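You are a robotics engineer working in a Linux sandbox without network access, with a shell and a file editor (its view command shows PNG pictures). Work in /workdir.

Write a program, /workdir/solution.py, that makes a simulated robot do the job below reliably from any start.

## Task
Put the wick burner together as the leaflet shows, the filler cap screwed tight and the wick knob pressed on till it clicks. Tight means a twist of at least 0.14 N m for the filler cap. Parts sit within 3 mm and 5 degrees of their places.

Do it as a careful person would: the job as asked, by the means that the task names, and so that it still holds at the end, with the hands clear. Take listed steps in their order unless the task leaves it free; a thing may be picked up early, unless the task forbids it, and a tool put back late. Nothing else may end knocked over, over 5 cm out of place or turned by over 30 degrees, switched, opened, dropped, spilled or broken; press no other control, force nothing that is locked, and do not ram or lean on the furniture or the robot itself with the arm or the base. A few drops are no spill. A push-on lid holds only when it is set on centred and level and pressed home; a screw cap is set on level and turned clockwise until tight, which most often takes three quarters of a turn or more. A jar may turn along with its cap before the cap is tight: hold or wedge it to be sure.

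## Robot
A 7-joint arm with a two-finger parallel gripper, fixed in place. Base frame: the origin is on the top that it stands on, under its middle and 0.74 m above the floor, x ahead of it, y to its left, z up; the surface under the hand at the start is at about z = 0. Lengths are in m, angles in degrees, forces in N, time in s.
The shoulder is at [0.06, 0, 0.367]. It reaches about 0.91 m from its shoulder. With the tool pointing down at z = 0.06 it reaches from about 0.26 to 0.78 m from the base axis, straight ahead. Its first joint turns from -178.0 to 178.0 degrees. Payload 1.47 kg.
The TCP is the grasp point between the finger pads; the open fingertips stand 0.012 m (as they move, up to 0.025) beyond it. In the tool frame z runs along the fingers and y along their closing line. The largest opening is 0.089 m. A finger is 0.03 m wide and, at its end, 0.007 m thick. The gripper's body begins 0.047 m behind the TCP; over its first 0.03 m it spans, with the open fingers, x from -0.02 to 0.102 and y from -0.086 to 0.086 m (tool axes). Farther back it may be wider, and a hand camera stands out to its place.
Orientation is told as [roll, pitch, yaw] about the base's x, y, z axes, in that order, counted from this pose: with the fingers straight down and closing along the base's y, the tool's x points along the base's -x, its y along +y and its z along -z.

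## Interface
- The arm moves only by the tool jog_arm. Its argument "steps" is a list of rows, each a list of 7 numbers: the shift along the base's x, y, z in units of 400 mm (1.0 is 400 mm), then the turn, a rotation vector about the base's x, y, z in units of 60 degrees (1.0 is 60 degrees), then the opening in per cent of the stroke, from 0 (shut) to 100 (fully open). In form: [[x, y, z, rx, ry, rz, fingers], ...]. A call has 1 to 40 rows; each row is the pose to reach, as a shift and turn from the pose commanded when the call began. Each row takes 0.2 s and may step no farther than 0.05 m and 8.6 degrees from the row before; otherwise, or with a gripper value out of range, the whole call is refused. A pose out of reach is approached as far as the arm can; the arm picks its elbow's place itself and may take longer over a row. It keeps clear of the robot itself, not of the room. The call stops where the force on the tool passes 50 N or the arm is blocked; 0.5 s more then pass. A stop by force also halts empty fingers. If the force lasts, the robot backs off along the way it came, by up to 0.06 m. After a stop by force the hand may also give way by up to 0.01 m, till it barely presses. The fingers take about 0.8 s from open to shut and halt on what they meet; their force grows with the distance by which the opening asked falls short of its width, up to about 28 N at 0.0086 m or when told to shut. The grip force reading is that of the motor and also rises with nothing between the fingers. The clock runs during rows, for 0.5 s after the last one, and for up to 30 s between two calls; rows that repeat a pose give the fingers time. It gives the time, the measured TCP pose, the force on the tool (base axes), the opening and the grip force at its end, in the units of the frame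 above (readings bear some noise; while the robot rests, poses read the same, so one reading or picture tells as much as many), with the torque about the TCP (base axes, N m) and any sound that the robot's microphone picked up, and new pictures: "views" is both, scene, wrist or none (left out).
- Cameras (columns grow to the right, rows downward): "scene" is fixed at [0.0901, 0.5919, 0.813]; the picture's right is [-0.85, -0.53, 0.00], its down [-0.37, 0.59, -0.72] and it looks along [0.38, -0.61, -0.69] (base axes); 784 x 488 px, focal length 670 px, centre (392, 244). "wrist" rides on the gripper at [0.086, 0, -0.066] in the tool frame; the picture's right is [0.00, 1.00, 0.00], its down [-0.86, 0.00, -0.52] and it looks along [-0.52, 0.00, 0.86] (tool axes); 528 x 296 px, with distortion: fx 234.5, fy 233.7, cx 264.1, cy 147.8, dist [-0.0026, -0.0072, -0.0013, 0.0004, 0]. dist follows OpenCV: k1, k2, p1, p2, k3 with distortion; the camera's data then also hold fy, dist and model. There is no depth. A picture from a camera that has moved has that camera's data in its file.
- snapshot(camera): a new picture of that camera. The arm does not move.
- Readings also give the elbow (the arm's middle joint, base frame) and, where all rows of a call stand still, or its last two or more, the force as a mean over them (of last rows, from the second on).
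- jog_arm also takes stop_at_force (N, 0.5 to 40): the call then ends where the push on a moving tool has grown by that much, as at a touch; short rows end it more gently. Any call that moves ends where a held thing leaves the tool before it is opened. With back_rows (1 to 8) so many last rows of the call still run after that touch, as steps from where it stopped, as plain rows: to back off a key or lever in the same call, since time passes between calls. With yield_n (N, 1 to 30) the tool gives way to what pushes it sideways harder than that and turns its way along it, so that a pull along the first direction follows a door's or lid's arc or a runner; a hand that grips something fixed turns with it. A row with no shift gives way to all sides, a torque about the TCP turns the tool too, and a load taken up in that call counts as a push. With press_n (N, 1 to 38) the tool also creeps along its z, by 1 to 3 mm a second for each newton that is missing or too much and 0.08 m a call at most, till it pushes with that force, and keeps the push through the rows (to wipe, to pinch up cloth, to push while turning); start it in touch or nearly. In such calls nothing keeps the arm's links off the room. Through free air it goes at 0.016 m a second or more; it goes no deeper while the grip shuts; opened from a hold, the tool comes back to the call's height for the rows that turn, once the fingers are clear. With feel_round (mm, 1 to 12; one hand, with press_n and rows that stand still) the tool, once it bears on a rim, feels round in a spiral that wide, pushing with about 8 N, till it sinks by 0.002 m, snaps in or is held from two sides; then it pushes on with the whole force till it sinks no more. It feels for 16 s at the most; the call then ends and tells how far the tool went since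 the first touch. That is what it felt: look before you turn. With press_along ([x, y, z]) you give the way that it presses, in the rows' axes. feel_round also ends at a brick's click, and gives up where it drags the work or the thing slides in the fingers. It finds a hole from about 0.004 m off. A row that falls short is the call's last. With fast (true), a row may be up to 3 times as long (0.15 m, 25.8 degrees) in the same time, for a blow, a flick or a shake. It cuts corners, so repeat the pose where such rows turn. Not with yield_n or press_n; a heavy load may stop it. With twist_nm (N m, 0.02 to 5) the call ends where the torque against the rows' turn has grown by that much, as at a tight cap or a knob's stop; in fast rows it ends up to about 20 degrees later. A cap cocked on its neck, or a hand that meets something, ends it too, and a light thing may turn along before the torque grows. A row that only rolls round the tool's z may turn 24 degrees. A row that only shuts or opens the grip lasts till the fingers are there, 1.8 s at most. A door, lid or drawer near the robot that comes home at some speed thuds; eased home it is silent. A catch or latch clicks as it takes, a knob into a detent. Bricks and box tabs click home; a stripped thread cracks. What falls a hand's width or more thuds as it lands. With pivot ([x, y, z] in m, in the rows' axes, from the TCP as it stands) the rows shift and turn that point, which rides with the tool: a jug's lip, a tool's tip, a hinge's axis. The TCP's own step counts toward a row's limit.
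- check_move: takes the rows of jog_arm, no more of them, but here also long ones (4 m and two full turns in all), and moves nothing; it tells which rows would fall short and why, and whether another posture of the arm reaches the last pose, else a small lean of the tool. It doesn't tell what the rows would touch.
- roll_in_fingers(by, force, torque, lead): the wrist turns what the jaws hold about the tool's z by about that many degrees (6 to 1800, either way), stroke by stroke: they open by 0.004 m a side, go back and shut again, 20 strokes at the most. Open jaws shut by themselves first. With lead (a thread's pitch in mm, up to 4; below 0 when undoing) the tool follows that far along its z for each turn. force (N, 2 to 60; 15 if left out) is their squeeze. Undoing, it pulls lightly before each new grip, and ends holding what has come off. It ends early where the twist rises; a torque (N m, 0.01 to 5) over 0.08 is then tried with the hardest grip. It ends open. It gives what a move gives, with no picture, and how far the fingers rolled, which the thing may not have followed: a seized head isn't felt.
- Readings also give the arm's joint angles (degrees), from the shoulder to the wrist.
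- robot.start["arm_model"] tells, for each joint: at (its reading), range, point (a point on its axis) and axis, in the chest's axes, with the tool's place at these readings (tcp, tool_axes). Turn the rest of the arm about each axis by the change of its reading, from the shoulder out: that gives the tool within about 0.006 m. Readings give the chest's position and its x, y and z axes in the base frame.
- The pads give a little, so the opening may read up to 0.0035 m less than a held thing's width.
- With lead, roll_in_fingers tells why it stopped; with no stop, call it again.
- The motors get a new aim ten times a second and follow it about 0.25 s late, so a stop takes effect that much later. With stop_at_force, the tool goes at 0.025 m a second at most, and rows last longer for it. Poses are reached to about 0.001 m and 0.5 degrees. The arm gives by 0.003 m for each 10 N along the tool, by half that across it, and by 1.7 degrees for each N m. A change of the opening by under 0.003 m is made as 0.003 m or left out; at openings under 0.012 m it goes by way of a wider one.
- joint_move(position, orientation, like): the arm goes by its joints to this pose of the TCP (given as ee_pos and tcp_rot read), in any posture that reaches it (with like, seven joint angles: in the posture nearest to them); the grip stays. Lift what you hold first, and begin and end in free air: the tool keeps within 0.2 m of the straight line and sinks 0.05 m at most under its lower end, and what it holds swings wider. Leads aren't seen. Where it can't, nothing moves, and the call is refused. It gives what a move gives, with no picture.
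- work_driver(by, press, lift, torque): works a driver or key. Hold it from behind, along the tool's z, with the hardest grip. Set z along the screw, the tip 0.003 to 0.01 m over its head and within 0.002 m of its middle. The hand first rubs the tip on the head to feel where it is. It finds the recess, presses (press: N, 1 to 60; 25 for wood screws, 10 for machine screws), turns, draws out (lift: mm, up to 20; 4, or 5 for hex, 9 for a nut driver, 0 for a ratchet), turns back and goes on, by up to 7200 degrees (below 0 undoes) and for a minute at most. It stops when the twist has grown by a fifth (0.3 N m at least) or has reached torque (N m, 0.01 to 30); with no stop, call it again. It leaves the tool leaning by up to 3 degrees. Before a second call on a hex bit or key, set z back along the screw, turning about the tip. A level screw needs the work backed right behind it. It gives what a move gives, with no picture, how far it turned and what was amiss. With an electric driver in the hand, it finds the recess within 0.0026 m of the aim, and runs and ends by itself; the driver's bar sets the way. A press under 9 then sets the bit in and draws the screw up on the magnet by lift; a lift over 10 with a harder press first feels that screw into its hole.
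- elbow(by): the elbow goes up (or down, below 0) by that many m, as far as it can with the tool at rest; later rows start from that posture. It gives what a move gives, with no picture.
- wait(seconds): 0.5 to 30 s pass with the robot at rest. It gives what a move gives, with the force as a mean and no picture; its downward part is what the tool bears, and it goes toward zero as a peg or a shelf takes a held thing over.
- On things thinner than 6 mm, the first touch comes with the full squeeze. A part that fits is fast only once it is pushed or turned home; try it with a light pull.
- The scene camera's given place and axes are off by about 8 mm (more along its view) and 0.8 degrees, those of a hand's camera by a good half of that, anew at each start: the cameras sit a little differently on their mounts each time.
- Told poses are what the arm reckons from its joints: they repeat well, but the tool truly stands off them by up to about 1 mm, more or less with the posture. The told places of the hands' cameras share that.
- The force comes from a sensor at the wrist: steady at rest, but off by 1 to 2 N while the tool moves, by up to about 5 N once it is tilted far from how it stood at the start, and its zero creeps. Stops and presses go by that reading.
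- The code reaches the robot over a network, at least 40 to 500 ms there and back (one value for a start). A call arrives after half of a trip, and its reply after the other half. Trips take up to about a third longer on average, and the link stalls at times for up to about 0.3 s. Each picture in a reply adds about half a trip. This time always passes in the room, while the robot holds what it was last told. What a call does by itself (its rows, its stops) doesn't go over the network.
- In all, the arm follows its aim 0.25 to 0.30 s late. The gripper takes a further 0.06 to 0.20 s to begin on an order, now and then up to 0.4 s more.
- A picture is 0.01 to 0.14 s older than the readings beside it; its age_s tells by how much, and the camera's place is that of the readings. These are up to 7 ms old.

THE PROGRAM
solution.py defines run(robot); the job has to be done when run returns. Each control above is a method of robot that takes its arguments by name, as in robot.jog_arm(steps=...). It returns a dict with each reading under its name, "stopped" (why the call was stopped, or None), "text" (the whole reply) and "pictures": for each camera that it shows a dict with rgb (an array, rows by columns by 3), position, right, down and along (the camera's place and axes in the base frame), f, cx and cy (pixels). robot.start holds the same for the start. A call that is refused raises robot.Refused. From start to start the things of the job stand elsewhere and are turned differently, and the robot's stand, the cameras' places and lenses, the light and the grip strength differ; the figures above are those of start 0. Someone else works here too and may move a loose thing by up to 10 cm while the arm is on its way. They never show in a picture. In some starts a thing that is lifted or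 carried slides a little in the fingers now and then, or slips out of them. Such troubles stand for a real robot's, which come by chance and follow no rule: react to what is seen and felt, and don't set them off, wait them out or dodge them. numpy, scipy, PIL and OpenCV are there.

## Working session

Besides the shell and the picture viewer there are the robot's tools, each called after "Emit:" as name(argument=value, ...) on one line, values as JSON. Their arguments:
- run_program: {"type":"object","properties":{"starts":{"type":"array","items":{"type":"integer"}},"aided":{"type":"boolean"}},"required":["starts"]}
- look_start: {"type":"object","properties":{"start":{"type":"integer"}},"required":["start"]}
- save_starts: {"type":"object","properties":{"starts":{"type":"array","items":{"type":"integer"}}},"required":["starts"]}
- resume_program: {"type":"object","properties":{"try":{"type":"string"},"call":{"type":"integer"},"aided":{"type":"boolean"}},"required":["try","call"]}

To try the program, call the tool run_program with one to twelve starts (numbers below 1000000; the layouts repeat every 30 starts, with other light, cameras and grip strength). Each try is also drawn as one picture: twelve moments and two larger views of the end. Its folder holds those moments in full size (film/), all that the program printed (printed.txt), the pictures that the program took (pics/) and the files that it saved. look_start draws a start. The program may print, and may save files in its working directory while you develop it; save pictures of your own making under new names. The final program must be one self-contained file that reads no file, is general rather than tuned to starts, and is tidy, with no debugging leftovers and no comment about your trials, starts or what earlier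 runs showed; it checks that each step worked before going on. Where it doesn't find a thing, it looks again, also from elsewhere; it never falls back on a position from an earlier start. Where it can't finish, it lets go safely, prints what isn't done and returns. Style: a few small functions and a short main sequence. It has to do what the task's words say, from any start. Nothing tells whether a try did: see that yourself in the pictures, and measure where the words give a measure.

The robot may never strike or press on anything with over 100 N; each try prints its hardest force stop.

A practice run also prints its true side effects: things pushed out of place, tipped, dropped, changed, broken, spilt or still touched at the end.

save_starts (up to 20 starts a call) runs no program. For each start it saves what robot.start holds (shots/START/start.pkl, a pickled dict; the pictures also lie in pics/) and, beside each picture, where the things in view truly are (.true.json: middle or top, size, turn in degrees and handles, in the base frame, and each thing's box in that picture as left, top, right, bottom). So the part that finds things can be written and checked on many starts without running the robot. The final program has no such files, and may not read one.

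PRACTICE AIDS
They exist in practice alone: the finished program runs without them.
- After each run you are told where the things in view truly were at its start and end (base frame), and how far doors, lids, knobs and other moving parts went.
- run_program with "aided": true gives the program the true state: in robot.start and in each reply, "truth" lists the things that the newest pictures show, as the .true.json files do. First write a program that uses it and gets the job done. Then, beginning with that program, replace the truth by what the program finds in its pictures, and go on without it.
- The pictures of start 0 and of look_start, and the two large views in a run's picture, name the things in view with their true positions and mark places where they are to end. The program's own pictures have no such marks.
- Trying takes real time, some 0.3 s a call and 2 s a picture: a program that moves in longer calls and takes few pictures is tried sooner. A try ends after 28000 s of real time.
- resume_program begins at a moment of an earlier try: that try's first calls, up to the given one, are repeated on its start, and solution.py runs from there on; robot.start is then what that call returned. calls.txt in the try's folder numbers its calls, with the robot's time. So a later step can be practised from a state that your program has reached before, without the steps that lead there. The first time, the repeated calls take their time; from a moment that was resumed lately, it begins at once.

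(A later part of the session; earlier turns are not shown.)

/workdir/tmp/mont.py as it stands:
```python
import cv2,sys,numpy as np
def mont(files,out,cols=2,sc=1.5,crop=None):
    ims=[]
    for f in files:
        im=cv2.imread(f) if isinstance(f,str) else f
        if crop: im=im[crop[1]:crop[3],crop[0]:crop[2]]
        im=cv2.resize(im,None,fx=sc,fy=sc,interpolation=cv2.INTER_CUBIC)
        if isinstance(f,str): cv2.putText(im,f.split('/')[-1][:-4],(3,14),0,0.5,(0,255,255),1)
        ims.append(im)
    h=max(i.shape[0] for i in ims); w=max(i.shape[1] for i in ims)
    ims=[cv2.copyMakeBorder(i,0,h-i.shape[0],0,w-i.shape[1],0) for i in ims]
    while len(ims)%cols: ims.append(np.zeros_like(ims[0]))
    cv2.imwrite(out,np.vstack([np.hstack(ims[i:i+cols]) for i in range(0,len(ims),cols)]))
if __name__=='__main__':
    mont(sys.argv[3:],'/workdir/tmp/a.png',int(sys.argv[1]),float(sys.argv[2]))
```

```bash
cd /workdir && cat dev/p4_job*
```

```text
# ---------------------------------------------------------------- the bench

SEEN = 0.27
HOVER = 0.08
LEANS = (-34, -28, -22, -15, -8, 0, 8, 16, 24, 30, 35, 40)


def extent(shape):
    return max(apart(s.at, UP) + s.r for s in shape.solids)


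class Bench:
    """What is known of the table: the things' shapes and poses, pictures of it and its hue."""

    def __init__(self):
        self.shapes = {"tank": TANK, "leaflet": LEAFLET, "wick holder": HOLDER}
        self.shapes.update((name, part.shape) for name, part in PARTS.items())
        self.poses, self.shots, self.hue = {}, [], None

    @property
    def tank(self):
        return self.poses["tank"]

    @property
    def outward(self):
        return bearing(self.tank[:3] - SHOULDER)

    def on_tank(self, seat):
        return upright(placed(seat[:3], self.tank), self.tank[5] + seat[5])

    def solids(self, *but):
        return [s for name, pose in self.poses.items() if name not in but for s in solids_at(self.shapes[name], pose)]

    def put(self, name, pose):
        """Notes where a thing is. The wicks that are left go with their holder."""
        self.poses[name] = pose
        for wick, hole in zip(WICKS, HOLES):
            if name == "wick holder" and wick in self.shapes:
                self.poses[wick] = upright(placed(hole, pose))

    def join(self, name, seat, distinct):
        """Makes a part one with the tank. Its edges, if distinct, help to find the tank from then on."""
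        tank, shape = self.shapes["tank"], self.shapes.pop(name)
        self.shapes["tank"] = tank._replace(solids=tank.solids + solids_at(shape, seat),
                                            edges=tank.edges + [moved(edge, seat) for edge in shape.edges if distinct])
        del self.poses[name]

    def bare(self, shots, places, radius):
        """The share of a ring round each place that shows as bare table."""
        bare, shown = 0, 2
        for shot in shots:
            pixels = shot.project(places[:, None] + polar(radius, np.arange(0, 360, 20)))
            bare += (shot.shows(pixels) & (np.linalg.norm(shot.hue(pixels) - self.hue, axis=-1) < 0.08)).sum(1)
            shown += shot.shows(pixels).sum(1)
        return bare / shown

    def seek(self, name, shots, near, span, swing=180):
        """The match and the pose of a thing that stands on the table, in pictures cleared of the other things."""
        def merit(places):
            return (2 * self.bare(shots, places, extent(self.shapes[name]) + 0.015)).clip(0, 1)

        others = [s._replace(r=s.r + 0.002, bore=0) for s in self.solids(name, *WICKS)
                  if apart(s.at, near) < span + 0.35]
        shots = [shot.without(others) for shot in shots]
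        return find(self.shapes[name], shots, near * [1, 1, 0, 0, 0, 1], span, merit, swing)


# ---------------------------------------------------------------- choosing where the hand goes

def hand_points(gap):
    return np.vstack([box_points(box, 0.006) for box in finger_boxes(gap) + BODY])


def clearance(points, solids, least=0.02):
    """The least distance from the points to the solids, taken as reaching down to the table."""
    low, high = points.min(0), points.max(0)
    for s in solids:
        if s.z1 + least > low[2] and apart(s.at, s.at.clip(low, high)) < s.r + least:
            radius = apart(points, s.at)
            gaps = np.array([np.maximum(radius - s.r, s.bore - radius if s.bore else -1), points[:, 2] - s.z1])
            least = min(least, np.linalg.norm(gaps.clip(0), axis=0).min())
    return least


def strain(tcp, axes, hover):
    """How awkward it is to come down to a hand pose. The arm sways where its shoulder and wrist are both straight."""
    twist, lean = abs(twist_of(tcp, axes)), lean_of(axes)
    shoulder, elbow, wrist = np.transpose([posture(tcp + h * way_up(axes), axes)[0] for h in np.linspace(0, hover, 4)])
    if twist > (155 if lean < 20 else 80) or elbow.min() < 29 or elbow.max() > 174:
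        return np.inf
    sway, cramp = max(0, 25 - np.hypot(shoulder, wrist).min()), max(0, -35 - shoulder.min())
    return lean * (2 + np.sin(np.radians(twist))) + 0.03 * twist + 2 * (sway + cramp)


def room_for(hand, tcp, axes, solids):
    """How near the hand's points or the forearm come to the solids or the table."""
    points = tcp + hand @ axes.T
    forearm = clearance(posture(tcp, axes)[1], solids, 0.08) - 0.045
    return min(clearance(points, solids), forearm, 4 * points[:, 2].min())


def approach(arm, options, gap, solids, hover=0.0):
    """Takes the hand to above the best pose that it reaches: easy, roomy and not yet tried. Returns its number."""
    if abs(arm.reply["joint angles"][2]) > 45:
        arm.home(outward_of(arm.tcp, arm.axes))
    hand, ranked = hand_points(gap), []
    for number, (tcp, axes) in enumerate(options):
        cost = strain(tcp, axes, hover)
        room = room_for(hand, tcp, axes, solids) if cost < np.inf else 0
        tries = sum(np.linalg.norm(tcp - at) < 0.08 and axes[:, 0] @ way > 0.7 for at, way in arm.tried)
        if room > 0.001:
            ranked.append((cost + 0.08 / (room + 0.001) + 10 * tries, number))
    for cost, number in sorted(ranked)[:150]:
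        tcp, axes = options[number]
        above = tcp + hover * way_up(axes)
        if arm.reaches(arm.route(above, axes) + [(tcp - 0.005 * way_up(axes), axes)]) and arm.travel(above, axes):
            arm.tried.append((tcp, axes[:, 0]))
            note("chose #%d of %d twist %.0f lean %.0f room %.1f posture %s" % (sorted(ranked).index((cost, number)), len(ranked), twist_of(tcp, axes), np.degrees(np.arcsin(axes[2, 0])), 1e3 * room_for(hand, tcp, axes, solids), np.round(posture(tcp, axes)[0])), np.round(arm.reply["joint angles"])) #DBG
            return number
    raise Blocked("the hand cannot get there")


def grips(part, pose):
    """The hand poses that would grip a part."""
    for around in pose[5] + np.arange(0, 360, part.step):
        for heading in (around - 90, around + 90) if part.wall else (around,):
            for lean in LEANS:
                axes, slope = attitude(heading, lean), np.sin(np.radians(lean))
                ends = polar(part.wall, around, part.tip) + polar(0.012 * slope, heading, 0.015 * abs(slope))
                yield pose[:3] + ends - fingertip(part.width) * axes[:, 2], axes


# ---------------------------------------------------------------- finding the things

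def find_tank(arm, rough):
    """Looks for the tank with the hand camera, first at its rough place and then round about."""
    for swing in (0, 30, -30, 60, -60, 90, -90):
        near = SHOULDER * [1, 1, 0] + polar(np.clip(apart(rough, SHOULDER), 0.35, 0.6), bearing(rough - SHOULDER) + swing)
        shot = arm.view(*facing(near, bearing(near - SHOULDER), 10, 0.42))
        _, drum = find(DRUM, [shot], upright(near), 0.25)
        _, tank = find(TANK, [shot], drum, 0.01)
        if match(TANK, refine(TANK, tank, [shot], LOOSE), [shot])[0] > 0.45:
            return tank
    raise Trouble("the tank is not to be seen")


def calibrate(arm, tank):
    """Finds how the hand camera sits on its mount from views round the tank. Returns the tank's pose."""
    marks = np.vstack([TUBES + 0.08 * UP, POSTS + 0.06 * UP, POSTS + 0.15 * UP])
    outward, views = bearing(tank[:3] - SHOULDER), []

    def misfit(x):
        points = placed(marks, upright([x[0], x[1], 0], x[2]))
        return np.concatenate([(shot.project(points, x[3:]) - pixels).ravel() for shot, pixels in views]
                              + [x[3:6] / 0.003, x[6:] / 0.2])

    for heading, lean in 3 * [(0, 0), (40, 30), (110, 5), (-35, 35), (-100, -5)]:
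        arm.robot.tag = "calibrate" #DBG
        shot = arm.view(*facing(tank[:3] + 0.075 * UP, outward + heading, lean, 0.26))
        _, drum = find(DRUM, [shot], tank, 0.12)
        _, seen = find(TANK, [shot], upright(drum, tank[5]), 0.01, swing=30)
        fit = refine(TANK, seen, [shot], LOOSE, (6, 4, 2.5, 1.5, 1.5))
        note("view %.2f" % match(TANK, fit, [shot])[0], fit) #DBG
        if apart(seen, tank) > 0.012:
            tank, views = seen, []
        if match(TANK, fit, [shot])[0] > 0.5:
            views.append((shot, shot.project(placed(marks, fit))))
            x = least_squares(misfit, np.r_[tank[[0, 1, 5]], arm.mount]).x
            tank, arm.mount[:] = upright([x[0], x[1], 0], x[2]), x[3:]
        if len(views) == 5:
            note("calibrated", x, np.abs(misfit(x)[:-6]).max()) #DBG
            turned = [upright(tank, tank[5] + yaw) for yaw in (0, 120, 240)]
            return max(turned, key=lambda pose: match(TANK, pose, [shot for shot, _ in views])[0])
    raise Trouble("the tank is not to be made out")


def scan(arm, bench, swing=0):
    """Takes pictures of the whole table."""
    arm.robot.tag = "scan" #DBG
    views = ((-0.24, -75, 8), (-0.24, 75, 8), (0, 0, 20), (0.25, 0, 32), (0.2, -50, 20))
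    bench.shots = [arm.view(*facing(bench.tank[:3] + polar(out, bench.outward), bench.outward + heading + swing, lean, 0.45))
                   for out, heading, lean in views]


def look_at(arm, bench, name):
    """A picture of a thing from above, with nothing in the way."""
    point, solids = bench.poses[name][:3], bench.solids(name)
    views = [facing(point, bench.outward + heading, lean, arm.high + 0.1)
             for heading in range(0, 360, 30) for lean in ((0,) if arm.part else (-15, 0, 15, 30))]
    clear = [(tcp, axes) for tcp, axes in views
             if not hidden(point[None] + 0.025 * UP, tcp + axes @ LENS, solids + [PLINTH], 0.02)[0]] or views
    arm.robot.tag = name + " above" #DBG
    approach(arm, clear, arm.opening, solids)
    return arm.shot()


def locate(arm, bench, name):
    """Finds a thing where it was last seen or, failing that, anywhere on the table. Checks on its neighbours too."""
    swing = 45 if name in bench.poses else 180
    for attempt in range(4):
        if attempt > 1:
            scan(arm, bench, 25 * (-1) ** attempt)
        if attempt > 1 or name not in bench.poses:
            score, pose = bench.seek(name, bench.shots, bench.poses.get(name, bench.tank), 0.55, swing)
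            report(arm, name, pose, "scan %.2f" % score) #DBG
            bench.poses[name] = pose
        shot = look_at(arm, bench, name)
        score, pose = bench.seek(name, [shot], bench.poses[name], 0.006, 4)
        report(arm, name, pose, "still %.2f" % score) #DBG
        if score < 1.5 * SEEN or swing > 45:
            score, pose = bench.seek(name, [shot], bench.poses[name], 0.12, swing)
        report(arm, name, pose, "above %.2f" % score) #DBG
        if score > SEEN:
            bench.put(name, pose)
            return shot
    raise Trouble(f"the {name} is not to be seen")


def check_others(bench, shot, name):
    """Follows any other thing that the picture shows to have left its place."""
    for other, pose in list(bench.poses.items()):
        middle = pose[None, :3] + 0.005 * UP
        if other in (name, "leaflet", *WICKS) or not shot.shows(shot.project(middle[None])).all() \
                or hidden(middle, shot.camera()[0], bench.solids(other) + [PLINTH], 0.015)[0]:
            continue
        if match(bench.shapes[other], pose, [shot], slack=0.002)[0] < SEEN / 2:
            score, found = bench.seek(other, [shot], pose, 0.11, 45)
            note("check", other, "%.2f" % score, found - pose) #DBG
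            if score > 1.3 * SEEN:
                bench.put(other, found)


def survey(arm):
    """Finds the tank, the leaflet and all the parts."""
    bench, scene = Bench(), Shot(arm.robot.start["pictures"]["scene"])
    _, rough = find(DRUM, [scene], upright(polar(0.35, 0)), 0.72)
    arm.home(np.clip(bearing(rough[:3] - SHOULDER), -90, 90))
    bench.put("tank", calibrate(arm, find_tank(arm, rough[:3])))
    report(arm, "tank", bench.tank, "calibrated") #DBG
    LOG.append(("mount", arm.mount.copy())) #DBG
    scan(arm, bench)
    rings = [shot.project(bench.tank[:3] + polar(0.16, np.arange(0, 360, 3))[None]) for shot in bench.shots]
    bench.hue = np.median(np.vstack([shot.hue(ring)[shot.shows(ring)] for shot, ring in zip(bench.shots, rings)]), 0)
    score, leaflet = find(SHEET, [shot.without(bench.solids()) for shot in bench.shots], bench.tank, 0.5)
    report(arm, "leaflet", leaflet, "%.2f" % score) #DBG
    if score > SEEN:
        bench.put("leaflet", leaflet)
    for name in ("wind shield", "wick holder", "pan support", "wide sleeve", "narrow sleeve", "flame spreader",
                 "filler cap", "wick knob"):
        arm.tried.clear()
        locate(arm, bench, name)
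    return bench
```

```bash
cd /workdir && cat dev/p5_steps* dev/main.py dev/devlog*
```

```text
# ---------------------------------------------------------------- the steps

def draw_near(arm, bench, name):
    """Hooks the shut fingertips into a ring that lies too far off and draws it towards the robot."""
    pose, solids = bench.poses[name], bench.solids(name)
    ways = bearing(SHOULDER - pose[:3]) + np.array([0, 15, -15, 30, -30])
    pulls = polar(apart(pose, SHOULDER) - 0.67, ways)
    pull = max(pulls, key=lambda pull: clearance(np.linspace(pose[:3], pose[:3] + pull, 5), solids, 0.11))
    gap = bearing(pull) + wrap(pose[5] + 30 - bearing(pull), 60)
    hook = pose[:3] + polar(0.045, gap, 0.008)
    options = [(hook - fingertip(0) * axes[:, 2], axes) for axes in (attitude(gap + 180, lean) for lean in LEANS)]
    arm.opening = 0
    tcp, axes = options[approach(arm, options, 0, solids, 0.04)]
    if arm.move(tcp, axes, pace=0.004, stop_at_force=4):
        arm.move(tcp + pull, axes, pace=0.004, stop_at_force=10)
    note("drawn", arm.tcp - tcp, arm.reply["force"]) #DBG
    bench.put(name, pose + upright((arm.tcp - tcp) * [1, 1, 0]))
    arm.move(arm.tcp - 0.008 * pull / np.linalg.norm(pull))
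    arm.move(arm.tcp + 0.04 * UP, pace=0.008)


def pick(arm, bench, name):
    """Grips a part and lifts it."""
    part, thing = PARTS[name], "wick holder" if name in WICKS else name
    check_others(bench, locate(arm, bench, thing), thing)
    if name == "pan support" and apart(bench.poses[name], SHOULDER) > 0.73:
        draw_near(arm, bench, name)
        locate(arm, bench, name)
    options = list(grips(part, bench.poses[name]))
    arm.opening = part.width + 0.01
    hold = in_hand(*options[approach(arm, options, arm.opening, bench.solids(name, thing), HOVER)], bench.poses[name])
    arm.robot.tag = name + " look" #DBG
    score, pose = spot(part.shape, [arm.shot()], bench.poses[name], 0.008)
    report(arm, name, pose, "look %.2f" % score) #DBG
    if score < SEEN:
        raise Trouble("it is not where it was")
    bench.put(name, pose)
    tcp, axes = hand_for(hold, pose)
    arm.move(tcp + 0.035 * way_up(axes), axes)
    arm.touch(tcp, axes)
    if apart(arm.tcp, tcp) > 0.007 or arm.tcp[2] > tcp[2] + 0.004:
        raise Trouble("the fingers do not get round it")
    arm.hold = in_hand(arm.tcp, arm.axes, pose)
    arm.hold[1] = hold[1]
    arm.set_opening(0)
    note("gap", arm.reply["finger_gap"], arm.reply["force"]) #DBG
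    if abs(arm.reply["finger_gap"] - part.width) > 0.004:
        arm.set_opening(part.width + 0.01)
        raise Trouble("the grip missed")
    arm.part = part
    arm.move(tcp + 0.03 * way_up(axes), axes, pace=0.008)
    arm.move(tcp + HOVER * way_up(axes), axes, rest=1)
    check_hold(arm, "lifted") #DBG


def neighbour(bench, name):
    """The loose part that leaves the hand the least room at a part."""
    hand, options = hand_points(PARTS[name].width + 0.01), grips(PARTS[name], bench.poses[name])
    options = sorted((grip for grip in options if strain(*grip, HOVER) < np.inf), key=lambda grip: strain(*grip, HOVER))
    overlaps = {other: sum(room_for(hand, *grip, solids_at(bench.shapes[other], pose)) < 0.003 for grip in options[:50])
                for other, pose in bench.poses.items() if other in PARTS and other not in (name, *WICKS)}
    if not any(overlaps.values()):
        raise Trouble("it is out of reach")
    return max(overlaps, key=overlaps.get)


def check_hold(arm, what):
    name = arm.part.name
    arm.robot.tag = name + " " + what #DBG
    shot = arm.shot(whole=True)
    report(arm, name, arm.carried, what + " by grip", hold=arm.hold.copy()) #DBG
    if name == "pan support":
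        pose = refine(arm.part.shape, arm.carried, [shot], LOOSE, (12, 8, 6, 4, 2.5, 1.5, 1.5))
        arm.hold = in_hand(arm.tcp, arm.axes, pose)
        report(arm, name, arm.carried, what + " by sight") #DBG
    return shot.without(arm.part.shape.solids, arm.carried)


def carry(arm, bench, places, rise):
    """Carries the held part to above the best of some poses. Returns its number."""
    options = [hand_for(arm.hold, pose) for pose in places]
    return approach(arm, options, arm.part.width + 0.006, bench.solids(arm.part.name), rise + HOVER)


def lower(arm, pose, rise):
    """Lowers the held part towards a pose until it bears. Returns how far above the pose it is then."""
    tcp, axes = hand_for(arm.hold, pose)
    arm.move(tcp + (rise + 0.003) * way_up(axes), axes, pace=0.004, rest=1, stop_at_force=4)
    arm.touch(tcp - 0.008 * UP, axes, pace=0.001)
    note("foot above seat %.1f" % (1e3 * (arm.carried[2] - pose[2])), arm.reply["force"]) #DBG
    return arm.carried[2] - pose[2]


def release(arm):
    arm.set_opening(arm.part.width + 0.006)
    arm.move(arm.tcp + 0.03 * way_up(arm.axes), pace=0.008)


def free_places(bench, name, shun):
    """Poses for a part on bare, roomy pieces of the table, in easy reach and away from a place."""
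    radius, solids = extent(bench.shapes[name]), bench.solids(name)
    grid = polar(*np.meshgrid(np.arange(0.3, 0.68, 0.03), bench.outward + np.arange(-80, 80, 2))).reshape(-1, 3)
    places, shots = SHOULDER * [1, 1, 0] + grid, [shot.without(solids) for shot in bench.shots]
    bare = np.minimum(*(bench.bare(shots, places, ring) for ring in (radius / 2, radius + 0.025)))
    places = places[(bare > 0.75) & (apart(places, shun) > radius + 0.18)]
    rooms = np.array([clearance(place[None], solids, radius + 0.05) - radius for place in places])
    places = places[rooms > min(0.045, 0.7 * rooms.max(initial=0.02))]
    return [upright(place, yaw) for place in places[::len(places) // 60 + 1] for yaw in range(0, 360, 20)]


def set_aside(arm, bench, shun):
    """Stands the held part on the table away from a place, or a wick back in its hole."""
    name = arm.part.name
    places = [bench.poses[name]] if name in WICKS else free_places(bench, name, shun)
    pose = places[carry(arm, bench, places, 0)]
    note("aside at", pose) #DBG
    check_hold(arm, "aside")
    if not -0.006 < lower(arm, pose, 0.012) < 0.015:
        raise Trouble("it does not stand on the table")
    bench.put(name, pose)
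    release(arm)


def sight_tank(arm, bench, shot):
    """Takes the tank's exact pose from a picture."""
    score, tank = spot(bench.shapes["tank"], [shot], bench.tank, 0.004)
    report(arm, "tank", tank, "sighted %.2f" % score) #DBG
    if score < SEEN:
        raise Trouble("the tank is not where it was")
    bench.put("tank", tank)


def place(arm, bench):
    """Sets the held part on its seat and lets go. Returns the seat in the tank's frame."""
    part, rise = arm.part, arm.part.ledge - arm.part.seat[2]
    locate(arm, bench, "tank")
    seats = [upright(part.seat, yaw) for yaw in range(0, 360, part.step)]
    seat = seats[carry(arm, bench, [bench.on_tank(seat) for seat in seats], rise + 0.01)]
    sight_tank(arm, bench, check_hold(arm, "hover"))
    pose, allowed = bench.on_tank(seat), min(rise - 0.0025, 0.012)
    tcp, axes = hand_for(arm.hold, pose)
    arm.move(tcp + max(rise + 0.02, 0.115 - seat[2]) * UP, axes, pace=0.015, rest=1)
    check_hold(arm, "close") #DBG
    if allowed < lower(arm, pose, rise) < rise + 0.003:
        arm.stay(press_n=8, press_along=[0, 0, -1], feel_round=4)
        note("after feeling %.1f" % (1e3 * (arm.carried[2] - seat[2]))) #DBG
    check_hold(arm, "seated") #DBG
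    if not -0.005 < arm.carried[2] - seat[2] < allowed:
        raise Trouble("it does not meet its seat")
    bench.put(part.name, pose)
    release(arm)
    arm.move(arm.tcp + 0.06 * UP, rest=1)
    arm.robot.tag = part.name + " placed" #DBG
    return seat


def stroke(arm, end):
    """Turns the gripped cap clockwise to a heading. Tells whether it is tight."""
    rest = arm.reply["ft_torque"][2]
    if arm.move(arm.tcp, attitude(end), twist_nm=0.15, press_n=4):
        return False
    for _ in range(min(int(wrap(heading_of(arm.axes) - end - 90) + 90) // 2, 12)):
        arm.jog([(arm.tcp, turn(-2 * UP) @ arm.axes)] * 3)
        note("twist %.0f %.3f" % (heading_of(arm.axes), arm.reply["ft_torque"][2] - rest)) #DBG
        if arm.reply["ft_torque"][2] - rest > 0.2:
            return True
    return False


def screw_tight(arm, bench):
    """Turns the cap in strokes through the widest sector that the posts leave the hand."""
    sight_tank(arm, bench, arm.shot().without(CAP.solids, bench.poses["filler cap"]))
    tcp = placed(NECK, bench.tank) + (0.063 + fingertip(0.03)) * UP
    hand, solids = hand_points(0.037), bench.solids("filler cap")
    free = [heading for heading in bench.outward + np.arange(-150, 151, 5)
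            if clearance(tcp + hand @ attitude(heading).T, solids) > 0.005]
    end, *_, start = max(np.split(free, np.flatnonzero(np.diff(free) > 6) + 1), key=len)
    note("sector", start - bench.outward, end - bench.outward) #DBG
    arm.opening = 0.037
    arm.travel(tcp + 0.02 * UP, attitude(start))
    if not arm.touch(tcp, attitude(start)):
        raise Trouble("the fingers do not get round it")
    for turned in np.arange(0, 2000, start - end):
        arm.set_opening(0)
        if abs(arm.reply["finger_gap"] - 0.03) > 0.004:
            raise Trouble("the cap is not on the neck")
        tight = stroke(arm, end)
        arm.set_opening(0.037)
        if tight:
            note("tight after", turned) #DBG
            return arm.follow([(tcp + rise * UP, arm.axes) for rise in (0.01, 0.02, 0.09)], rest=1)
        arm.move(tcp, attitude(start), rest=1)
    raise Trouble("it does not get tight")


def press_home(arm, bench):
    """Presses on the knob with the shut fingertips, ever harder, until it clicks."""
    sight_tank(arm, bench, arm.shot())
    top = placed(SPINDLE, bench.tank) + (0.08 + fingertip(0)) * UP
    arm.set_opening(0)
    axes = attitude(heading_of(arm.axes))
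    arm.move(top + 0.012 * UP, axes, pace=0.015, rest=1)
    rest = arm.reply["force"][2]
    arm.touch(top - 0.005 * UP, axes, pace=0.001)
    note("knob top %.1f" % (1e3 * (arm.tcp[2] - top[2]))) #DBG
    for _ in range(20):
        if "snap" in arm.reply["text"] or arm.reply["force"][2] - rest > 47:
            break
        arm.jog([(arm.tcp - 0.0012 * UP, arm.axes)] * 2)
    clicked = "snap" in arm.reply["text"]
    note("pressed", clicked, arm.reply["force"], 1e3 * (arm.tcp[2] - top[2])) #DBG
    arm.follow([(top + rise * UP, axes) for rise in (0.005, 0.01, 0.08)], rest=1)
    if not clicked:
        raise Trouble("it does not click")


def inspect(arm, bench, name, seat):
    """Checks from above that a part sits in its place, and makes it one with the tank."""
    arm.robot.tag = name + " done" #DBG
    shape, shot = bench.shapes[name], arm.shot()
    sight_tank(arm, bench, shot.without(shape.solids, bench.on_tank(seat)))
    score, seen = spot(shape, [shot], bench.on_tank(seat), 0.004)
    report(arm, name, seen, "done %.2f off %.1f" % (score, 1e3 * apart(seen, bench.on_tank(seat)))) #DBG
    if score > 2 * SEEN:
        seat[:3] = (seen - bench.tank)[:3] @ turn(bench.tank[3:])
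    bench.join(name, seat, score > 2 * SEEN)


def fetch(arm, bench, name):
    """Gets a part freshly into a nearly upright hand, moving what is in the way."""
    for _ in range(4):
        if arm.part:
            set_aside(arm, bench, bench.poses[name])
        arm.home(bench.outward)
        try:
            pick(arm, bench, name)
            if lean_of(arm.axes) < 17 or name in WICKS:
                return
        except Blocked:
            pick(arm, bench, neighbour(bench, name))
    raise Trouble("there is no good grip")


def fit(arm, bench, name):
    """Puts one part on the tank, trying again after any trouble."""
    arm.tried.clear()
    seat = None
    for _ in range(6):
        try:
            if seat is None:
                fetch(arm, bench, name)
                seat = place(arm, bench)
            else:
                locate(arm, bench, "tank")
            if name == "filler cap":
                screw_tight(arm, bench)
                seat[2] = 0.053
            if name == "wick knob":
                press_home(arm, bench)
            return inspect(arm, bench, name, seat)
        except Trouble as trouble:
            print(f"{name}: {trouble}")
            note("TROUBLE", name, trouble) #DBG
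            if isinstance(trouble, Slipped):
                bench.put(arm.part.name, upright(arm.carried * [1, 1, 0, 0, 0, 0], bench.poses[arm.part.name][5]))
                arm.part = None
            arm.robot.tag = name + " trouble"; arm.shot(); report(arm, name, bench.poses[name], "trouble") #DBG
            arm.move(arm.tcp + 0.06 * way_up(arm.axes), pace=0.008)
    raise Trouble(f"the {name} could not be fitted")


def run(robot):
    robot = Spy(robot) #DBG
    arm, left = Arm(robot), list(PARTS)
    try:
        bench = survey(arm)
        while left:
            note("=====", left[0]) #DBG
            fit(arm, bench, left[0])
            left.pop(0)
        arm.home(bench.outward)
    except (Trouble, robot.Refused) as trouble:
        print(f"Not done: {', '.join(left)} ({trouble})")
    finally: #DBG
        dump() #DBG
import pickle,time
LOG=[]; TXT=[]; SPY=[]; T0=time.process_time()
def note(*a): TXT.append(('#%d t%.0f '%(SPY[0].n,SPY[0].last['time_s']) if SPY else '')+' '.join(str(x) for x in a))
def things(rep):
    D={}
    for t in rep.get('truth') or []: D.setdefault(t['name'],[]).append(t)
    return D
class Spy:
    def __init__(s,robot): s._r=robot; s.start=robot.start; s.Refused=robot.Refused; s.last=s.seen=robot.start; s.tag=''; s.n=0; s.verbose=False; SPY[:]=[s]; LOG[:]=[('start',robot.start)]; TXT[:]=[]; s.known=things(robot.start); s.calls=[]
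    def __getattr__(s,name):
        f=getattr(s._r,name)
        def g(**kw):
            s.n+=1; rep=f(**kw)
            if name=='snapshot':
                s.seen=rep; s.known.update(things(rep))
                LOG.append((s.tag,dict(s.last,pictures=rep['pictures'],truth=rep.get('truth'),call=s.n)))
            elif name!='check_move':
                s.last=rep
                extra=[l for l in rep['text'].split('\n') if l.split(':')[0] not in ('time_s','ee_pos','tcp_rot','force','ft_torque','finger_gap','grip_force','joint angles','elbow','chest position','chest axes','mean force',"joints allow a turn about the tool's z of")]
                line='#%d %s t=%.0f %s %s F %s T %s gap %s %s J %s %s %s'%(s.n,name[:4],rep['time_s'],rep['ee_pos'],rep['tcp_rot'],rep['force'],rep['ft_torque'],rep['finger_gap'],rep['grip_force'],rep['joint angles'],{k:v for k,v in kw.items() if k!='steps'} or '',extra or '')
                s.calls.append(line)
                if extra: note('   !',extra)
            return rep
        return g
def dump():
    note('cpu %.0f'%(time.process_time()-T0))
    pickle.dump(LOG,open('log.pkl','wb')); open('notes.txt','w').write('\n'.join(TXT)+'\n'); open('moves.txt','w').write('\n'.join(SPY[0].calls)+'\n')

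np.set_printoptions(suppress=True,linewidth=200,precision=4)
TRUE={'tank':'stove tank','narrow sleeve':'narrow burner sleeve','wide sleeve':'wide burner sleeve',**{f'wick {k}':'stove wick' for k in range(1,7)}}
def report(arm,name,pose,what,**more):
    ts=arm.robot.known.get(TRUE.get(name,name))
    LOG[-1][1].setdefault('est',[]).append((name,what,np.array(pose),more)) if isinstance(LOG[-1][1],dict) else 0
    if not ts: return note(name,what,pose)
    t=min(ts,key=lambda t:np.linalg.norm(np.array(t['centre'])-pose[:3]))
    note(name,what,pose[:3].round(3),'true-est',((np.r_[t['centre'][:2],t['foot_top_z'][0]]-pose[:3])*1e3).round(1),'tilt',t['tilt'],'yaw',t['yaw'],pose[3:].round(1),'' if TRUE.get(name,name) in things(arm.robot.seen) else '(old)')
```

```bash
cd /workdir && cat tmp/sl.py tmp/ed.py tmp/pv.py tmp/lg.py; python tmp/sl.py 025; python tmp/sl.py 026; ls runs | tail -30
```

```text
import sys,glob,re; sys.path.insert(0,'/workdir/tmp')
from lg import *
for d in sorted(glob.glob('/workdir/runs/%s_*'%sys.argv[1])):
    run=d.split('/')[-1]; N=open(d+'/notes.txt').read().split('\n'); M={int(l.split()[0][1:]):l for l in open(d+'/moves.txt') if l.strip()}
    L=None
    for i,l in enumerate(N):
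        if 'TROUBLE' in l and ('slipped' in l or len(sys.argv)>2):
            L=L or load(run); c=int(l.split()[0][1:]); p=max(k for k in M if k<c)
            prev=[x for x in N[:i] if re.search(r' (look|lifted|hover|close|aside) ',x) and 'true-est' in x][-1]
            name=re.search(r'the (.*) slipped',l); name=name[1] if name else ' '.join(l.split()[3:5]); tn=name.replace(' sleeve',' burner sleeve')
            aft=[(x['centre'],x['tilt']) for t,r in L if isinstance(r,dict) and r.get('call',0)>c and r.get('truth') for x in r['truth'] if x['name']==tn][:1]
            f=lambda k:re.search(r'\[(.*?)\] \[(.*?)\] F \[(.*?)\].*gap (\S+ \S+)',M[k]).groups()
            print(run[9:],'#%d'%c,name,'after',re.search(r' (look|lifted|hover|close|aside) ',prev)[1],'| prev z',f(p)[0].split()[-1],f(p)[3],'| at',f(c)[0],f(c)[2],re.findall(r'row \d+',M[c])[:1],'->',aft)
def edit(p,*pairs):
    p='/workdir/dev/'+p+'.py'; s=open(p).read()
    for a,b in zip(pairs[::2],pairs[1::2]):
        assert s.count(a)==1,(p,a,s.count(a))
        s=s.replace(a,b)
    open(p,'w').write(s)
def redo(p,a,b,new):
    """replace from marker a up to marker b (None: end)"""
    p='/workdir/dev/'+p+'.py'; s=open(p).read(); i=s.index(a); j=s.index(b,i+1) if b else len(s)
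    open(p,'w').write(s[:i]+new+s[j:])
# usage: pv.py run:call[,call..] ...  -> montage of wrist pictures
import sys; sys.path.insert(0,'/workdir/tmp')
from lg import *
ims=[]
for a in sys.argv[1:]:
    run,cs=a.split(':'); L=load(run)
    for c in cs.split(','):
        t,r=min([(t,r) for t,r in L if isinstance(r,dict) and 'call' in r],key=lambda e:abs(e[1]['call']-int(c)))
        im=bgr(r,gam=.75).copy(); cv2.putText(im,'%s #%d %s'%(run[9:],r['call'],t),(3,12),0,.45,(0,255,255),1); ims.append(im)
n=3 if len(ims)>4 or len(ims)==3 else 2
while len(ims)%n: ims.append(ims[0]*0)
cv2.imwrite('/workdir/tmp/a.png',np.vstack([np.hstack(ims[k:k+n]) for k in range(0,len(ims),n)]))
import pickle,sys,cv2,numpy as np
sys.path.insert(0,'/workdir/tmp')
from mont import mont
def load(run): return pickle.load(open(f'/workdir/runs/{run}/log.pkl','rb'))
def bgr(rep,cam='wrist',gam=1.0):
    im=rep['pictures'][cam]['rgb'][...,::-1]
    return (255*(im/255.)**gam).astype(np.uint8)
61 #353 wick knob after aside | prev z 0.1129 0.0261 27.7 | at 0.1268, -0.3681, 0.0557 0.1, 0.3, 0.4 ['row 17'] -> [([0.107, -0.348, 0.012], 78)]
62 #520 flame spreader after look | prev z 0.0706 0.0152 1.7 | at 0.7459, 0.0855, 0.0756 0.2, 0.0, -0.1 ['row 1'] -> [([0.738, 0.082, 0.012], 0)]
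76 #276 filler cap after look | prev z 0.0573 0.0283 1.7 | at 0.5222, -0.2704, 0.0635 0.1, 0.3, -0.5 ['row 1'] -> [([0.524, -0.272, 0.009], 0)]
78 #394 wick knob after look | prev z 0.1076 0.0048 27.2 | at 0.2468, -0.1638, 0.1378 -0.9, 0.0, -0.2 ['row 4'] -> [([0.173, -0.11, 0.011], 0)]
103 #430 narrow sleeve after look | prev z 0.0754 0.0473 27.6 | at 0.5721, 0.432, 0.1054 0.2, -0.3, -0.3 ['row 4'] -> [([0.563, 0.439, 0.036], 0)]
103 #582 pan support after lifted | prev z 0.1103 0.0257 28.2 | at 0.72, 0.1548, 0.2998 0.1, -0.7, -1.1 ['row 7'] -> [([0.734, 0.088, 0.013], 0)]
75 #556 wind shield after lifted | prev z 0.1867 0.0049 27.2 | at 0.2385, -0.2028, 0.4077 0.6, 0.8, 0.3 ['row 9'] -> [([0.001, -0.31, 0.062], 171)]
82 #619 pan support after look | prev z 0.0614 0.026 28.1 | at 0.6881, 0.366, 0.111 -1.5, 0.4, -0.7 ['row 3'] -> [([0.726, 0.399, 0.013], 0)]
90 #264 filler cap after lifted | prev z 0.1095 0.0304 28.0 | at 0.7833, 0.0055, 0.3327 -0.2, 0.4, 0.4 ['row 8'] -> [([0.797, 0.017, 0.009], 180)]
90 #361 filler cap after lifted | prev z 0.1073 0.0308 28.2 | at 0.6444, -0.3103, 0.3232 -0.2, 0.4, -0.5 ['row 7'] -> [([0.663, -0.289, 0.012], 167)]
90 #375 filler cap after look | prev z 0.0567 0.0308 27.8 | at 0.6584, -0.2824, 0.1081 -0.3, 0.7, -0.4 ['row 3'] -> [([0.642, -0.274, 0.009], 180)]
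90 #390 filler cap after look | prev z 0.0583 0.0296 0.4 | at 0.6406, -0.2748, 0.0639 -0.2, 0.7, 0.0 ['row 1'] -> [([0.642, -0.274, 0.009], 180)]
93 #474 wide sleeve after lifted | prev z 0.1658 0.0056 27.0 | at 0.707, -0.0846, 0.3357 -0.2, 0.0, -0.6 ['row 6'] -> [([0.852, 0.166, 0.042], 87)]
94 #495 wide sleeve after lifted | prev z 0.1662 0.0052 27.2 | at 0.689, -0.0729, 0.3281 0.9, 0.1, -0.2 ['row 6'] -> [([0.685, -0.114, 0.039], 0)]
95 #259 filler cap after look | prev z 0.0309 0.0308 27.9 | at 0.807, 0.0697, 0.0607 -0.4, 0.5, -0.4 ['row 4'] -> [([0.81, 0.073, 0.009], 0)]
021_start9
022_start9
023_start20
023_start32
023_start9
024_start9
025_start61
025_start62
025_start67
025_start69
025_start70
025_start75
025_start76
025_start77
025_start78
025_start82
025_start87
025_start89
026_start101
026_start102
026_start103
026_start104
026_start75
026_start82
026_start90
026_start93
026_start94
026_start95
026_start96
026_start98
```

```bash
cd /workdir && ls runs/026_start103 runs/026_start103/film | head -40; cat runs/026_start103/printed.txt; grep -n "slipped\|leaves\|left the" runs/026_start103/notes.txt | cut -c1-260; grep -n "^#58[0-3]" runs/026_start103/moves.txt | cut -c1-420
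```

```text
runs/026_start103:
calls.txt
film
film.png
log.pkl
moves.txt
notes.txt
pics
printed.txt
solution.py

runs/026_start103/film:
00_0s.png
01_38s.png
02_100s.png
03_137s.png
04_193s.png
05_276s.png
06_382s.png
07_525s.png
08_726s.png
09_850s.png
10_996s.png
11_1111s.png
wick knob: the grip missed
narrow sleeve: the narrow sleeve slipped out of the fingers
pan support: the pan support slipped out of the fingers
242:#430 t820    ! ['stopped in row 4: the held thing left the tool; the commanded pose is now the measured one']
243:#430 t820 TROUBLE narrow sleeve the narrow sleeve slipped out of the fingers
348:#582 t1055    ! ['heard: thud', 'stopped in row 7: the held thing left the tool; the commanded pose is now the measured one']
349:#582 t1055 TROUBLE pan support the pan support slipped out of the fingers
381:#582 jog_ t=1055 [0.72, 0.1548, 0.2998] [0.2, 0.3, -169.7] F [0.1, -0.7, -1.1] T [0.11, 0.01, -0.02] gap 0.0 23.2 J [20.3, 47.7, -14.1, 52.7, 10.3, 80.4, -1.3]  ['heard: thud', 'stopped in row 7: the held thing left the tool; the commanded pose is now the measured one']
```

```bash
cd /workdir && python tmp/pv.py 025_start61:354,360,366 026_start90:270,365,380 026_start93:476,480 026_start75:560
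```

```text
(no output)
```

View /workdir/tmp/a.png

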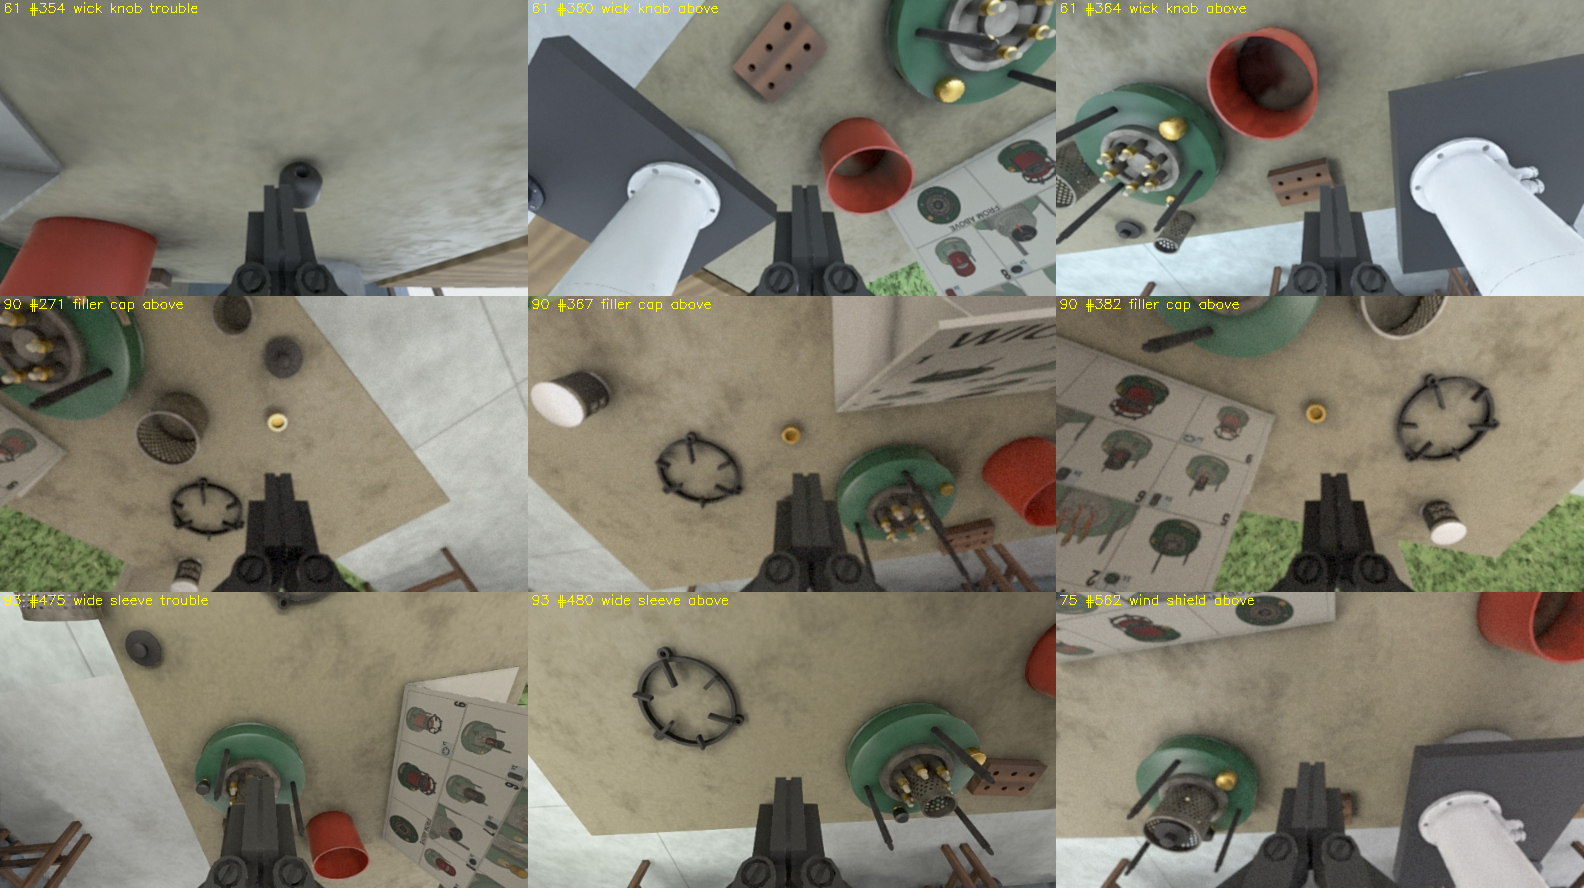

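```bash
cd /workdir
grep -n "holder" runs/026_start98/notes.txt | cut -c1-200 | head -12; grep -h "wick holder .* \[" runs/02[56]_*/notes.txt | grep -o "holder [a-z]* [0-9.]*" | awk '{k=$2; n[k]++; v[k]=v[k]" "$3} END{for(k in n) print k, n[k]}'; for k in scan above still; do echo $k; grep -h "wick holder $k" runs/02[56]_*/notes.txt | awk '{print $6}' | sort -n | awk '{a[NR]=$1} END{print a[1],a[2],a[3],a[4],a[int(NR/10)],a[int(NR/2)],a[NR]}'; done; python tmp/pv.py 026_start98:$(grep "wick holder" runs/026_start98/notes.txt | grep -o "^#[0-9]*" | tr -d '#' | uniq | head -4 | paste -sd,)
```

```text
13:#34 t82 wick holder scan 0.48 [ 0.591 -0.485  0.   ] true-est [-294.9  484.7    0. ] tilt 0 yaw 148.0 [ 0.   0.  -0.1] 
15:#40 t96 wick holder still 0.01 [ 0.588 -0.492  0.   ] true-est [-291.9  491.7    0. ] tilt 0 yaw 148.0 [ 0.   0.  -4.1] (old)
16:#40 t96 wick holder above 0.16 [ 0.598 -0.553  0.   ] true-est [-301.9  552.6    0. ] tilt 0 yaw 148.0 [ 0.   0.  -0.4] (old)
19:#44 t98 wick holder still 0.01 [ 0.6   -0.488  0.   ] true-est [-303.9  487.7    0. ] tilt 0 yaw 148.0 [ 0.   0.  -4.1] (old)
20:#44 t98 wick holder above 0.16 [ 0.62  -0.553  0.   ] true-est [-323.9  553.     0. ] tilt 0 yaw 148.0 [ 0.   0.  -0.5] (old)
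21:#56 t120 wick holder scan 0.59 [ 0.544 -0.468  0.   ] true-est [-247.9  468.5    0. ] tilt 0 yaw 148.0 [ -0.   -0.  -90.6] (old)
23:#62 t137 wick holder still 0.01 [ 0.545 -0.465  0.   ] true-est [-248.9  465.5    0. ] tilt 0 yaw 148.0 [ -0.   -0.  -90.6] (old)
24:#62 t137 wick holder above 0.32 [ 0.427 -0.593  0.   ] true-est [-130.9  592.8    0. ] tilt 0 yaw 148.0 [  0.    0.  179.6] (old)
54:#90 t202 wick holder still 0.00 [ 0.43  -0.582  0.   ] true-est [-133.9  581.8    0. ] tilt 0 yaw 148.0 [  0.    0.  175.6] (old)
55:#90 t202 wick holder above 0.18 [ 0.508 -0.628  0.   ] true-est [-211.9  628.     0. ] tilt 0 yaw 148.0 [  0.    0.  179.3] (old)
59:#95 t204 wick holder still 0.00 [ 0.416 -0.582  0.   ] true-est [-119.9  581.8    0. ] tilt 0 yaw 148.0 [  -0.    -0.  -176.4] (old)
60:#95 t204 wick holder above 0.20 [ 0.504 -0.627  0.   ] true-est [-207.9  627.2    0. ] tilt 0 yaw 148.0 [  0.    0.  179.5] (old)
scan 28
still 86
above 177
scan
0.42 0.48 0.48 0.48 0.48 0.51 0.59
above
0.03 0.14 0.16 0.16 0.37 0.45 0.58
still
0.00 0.00 0.01 0.01 0.04 0.46 0.58
```

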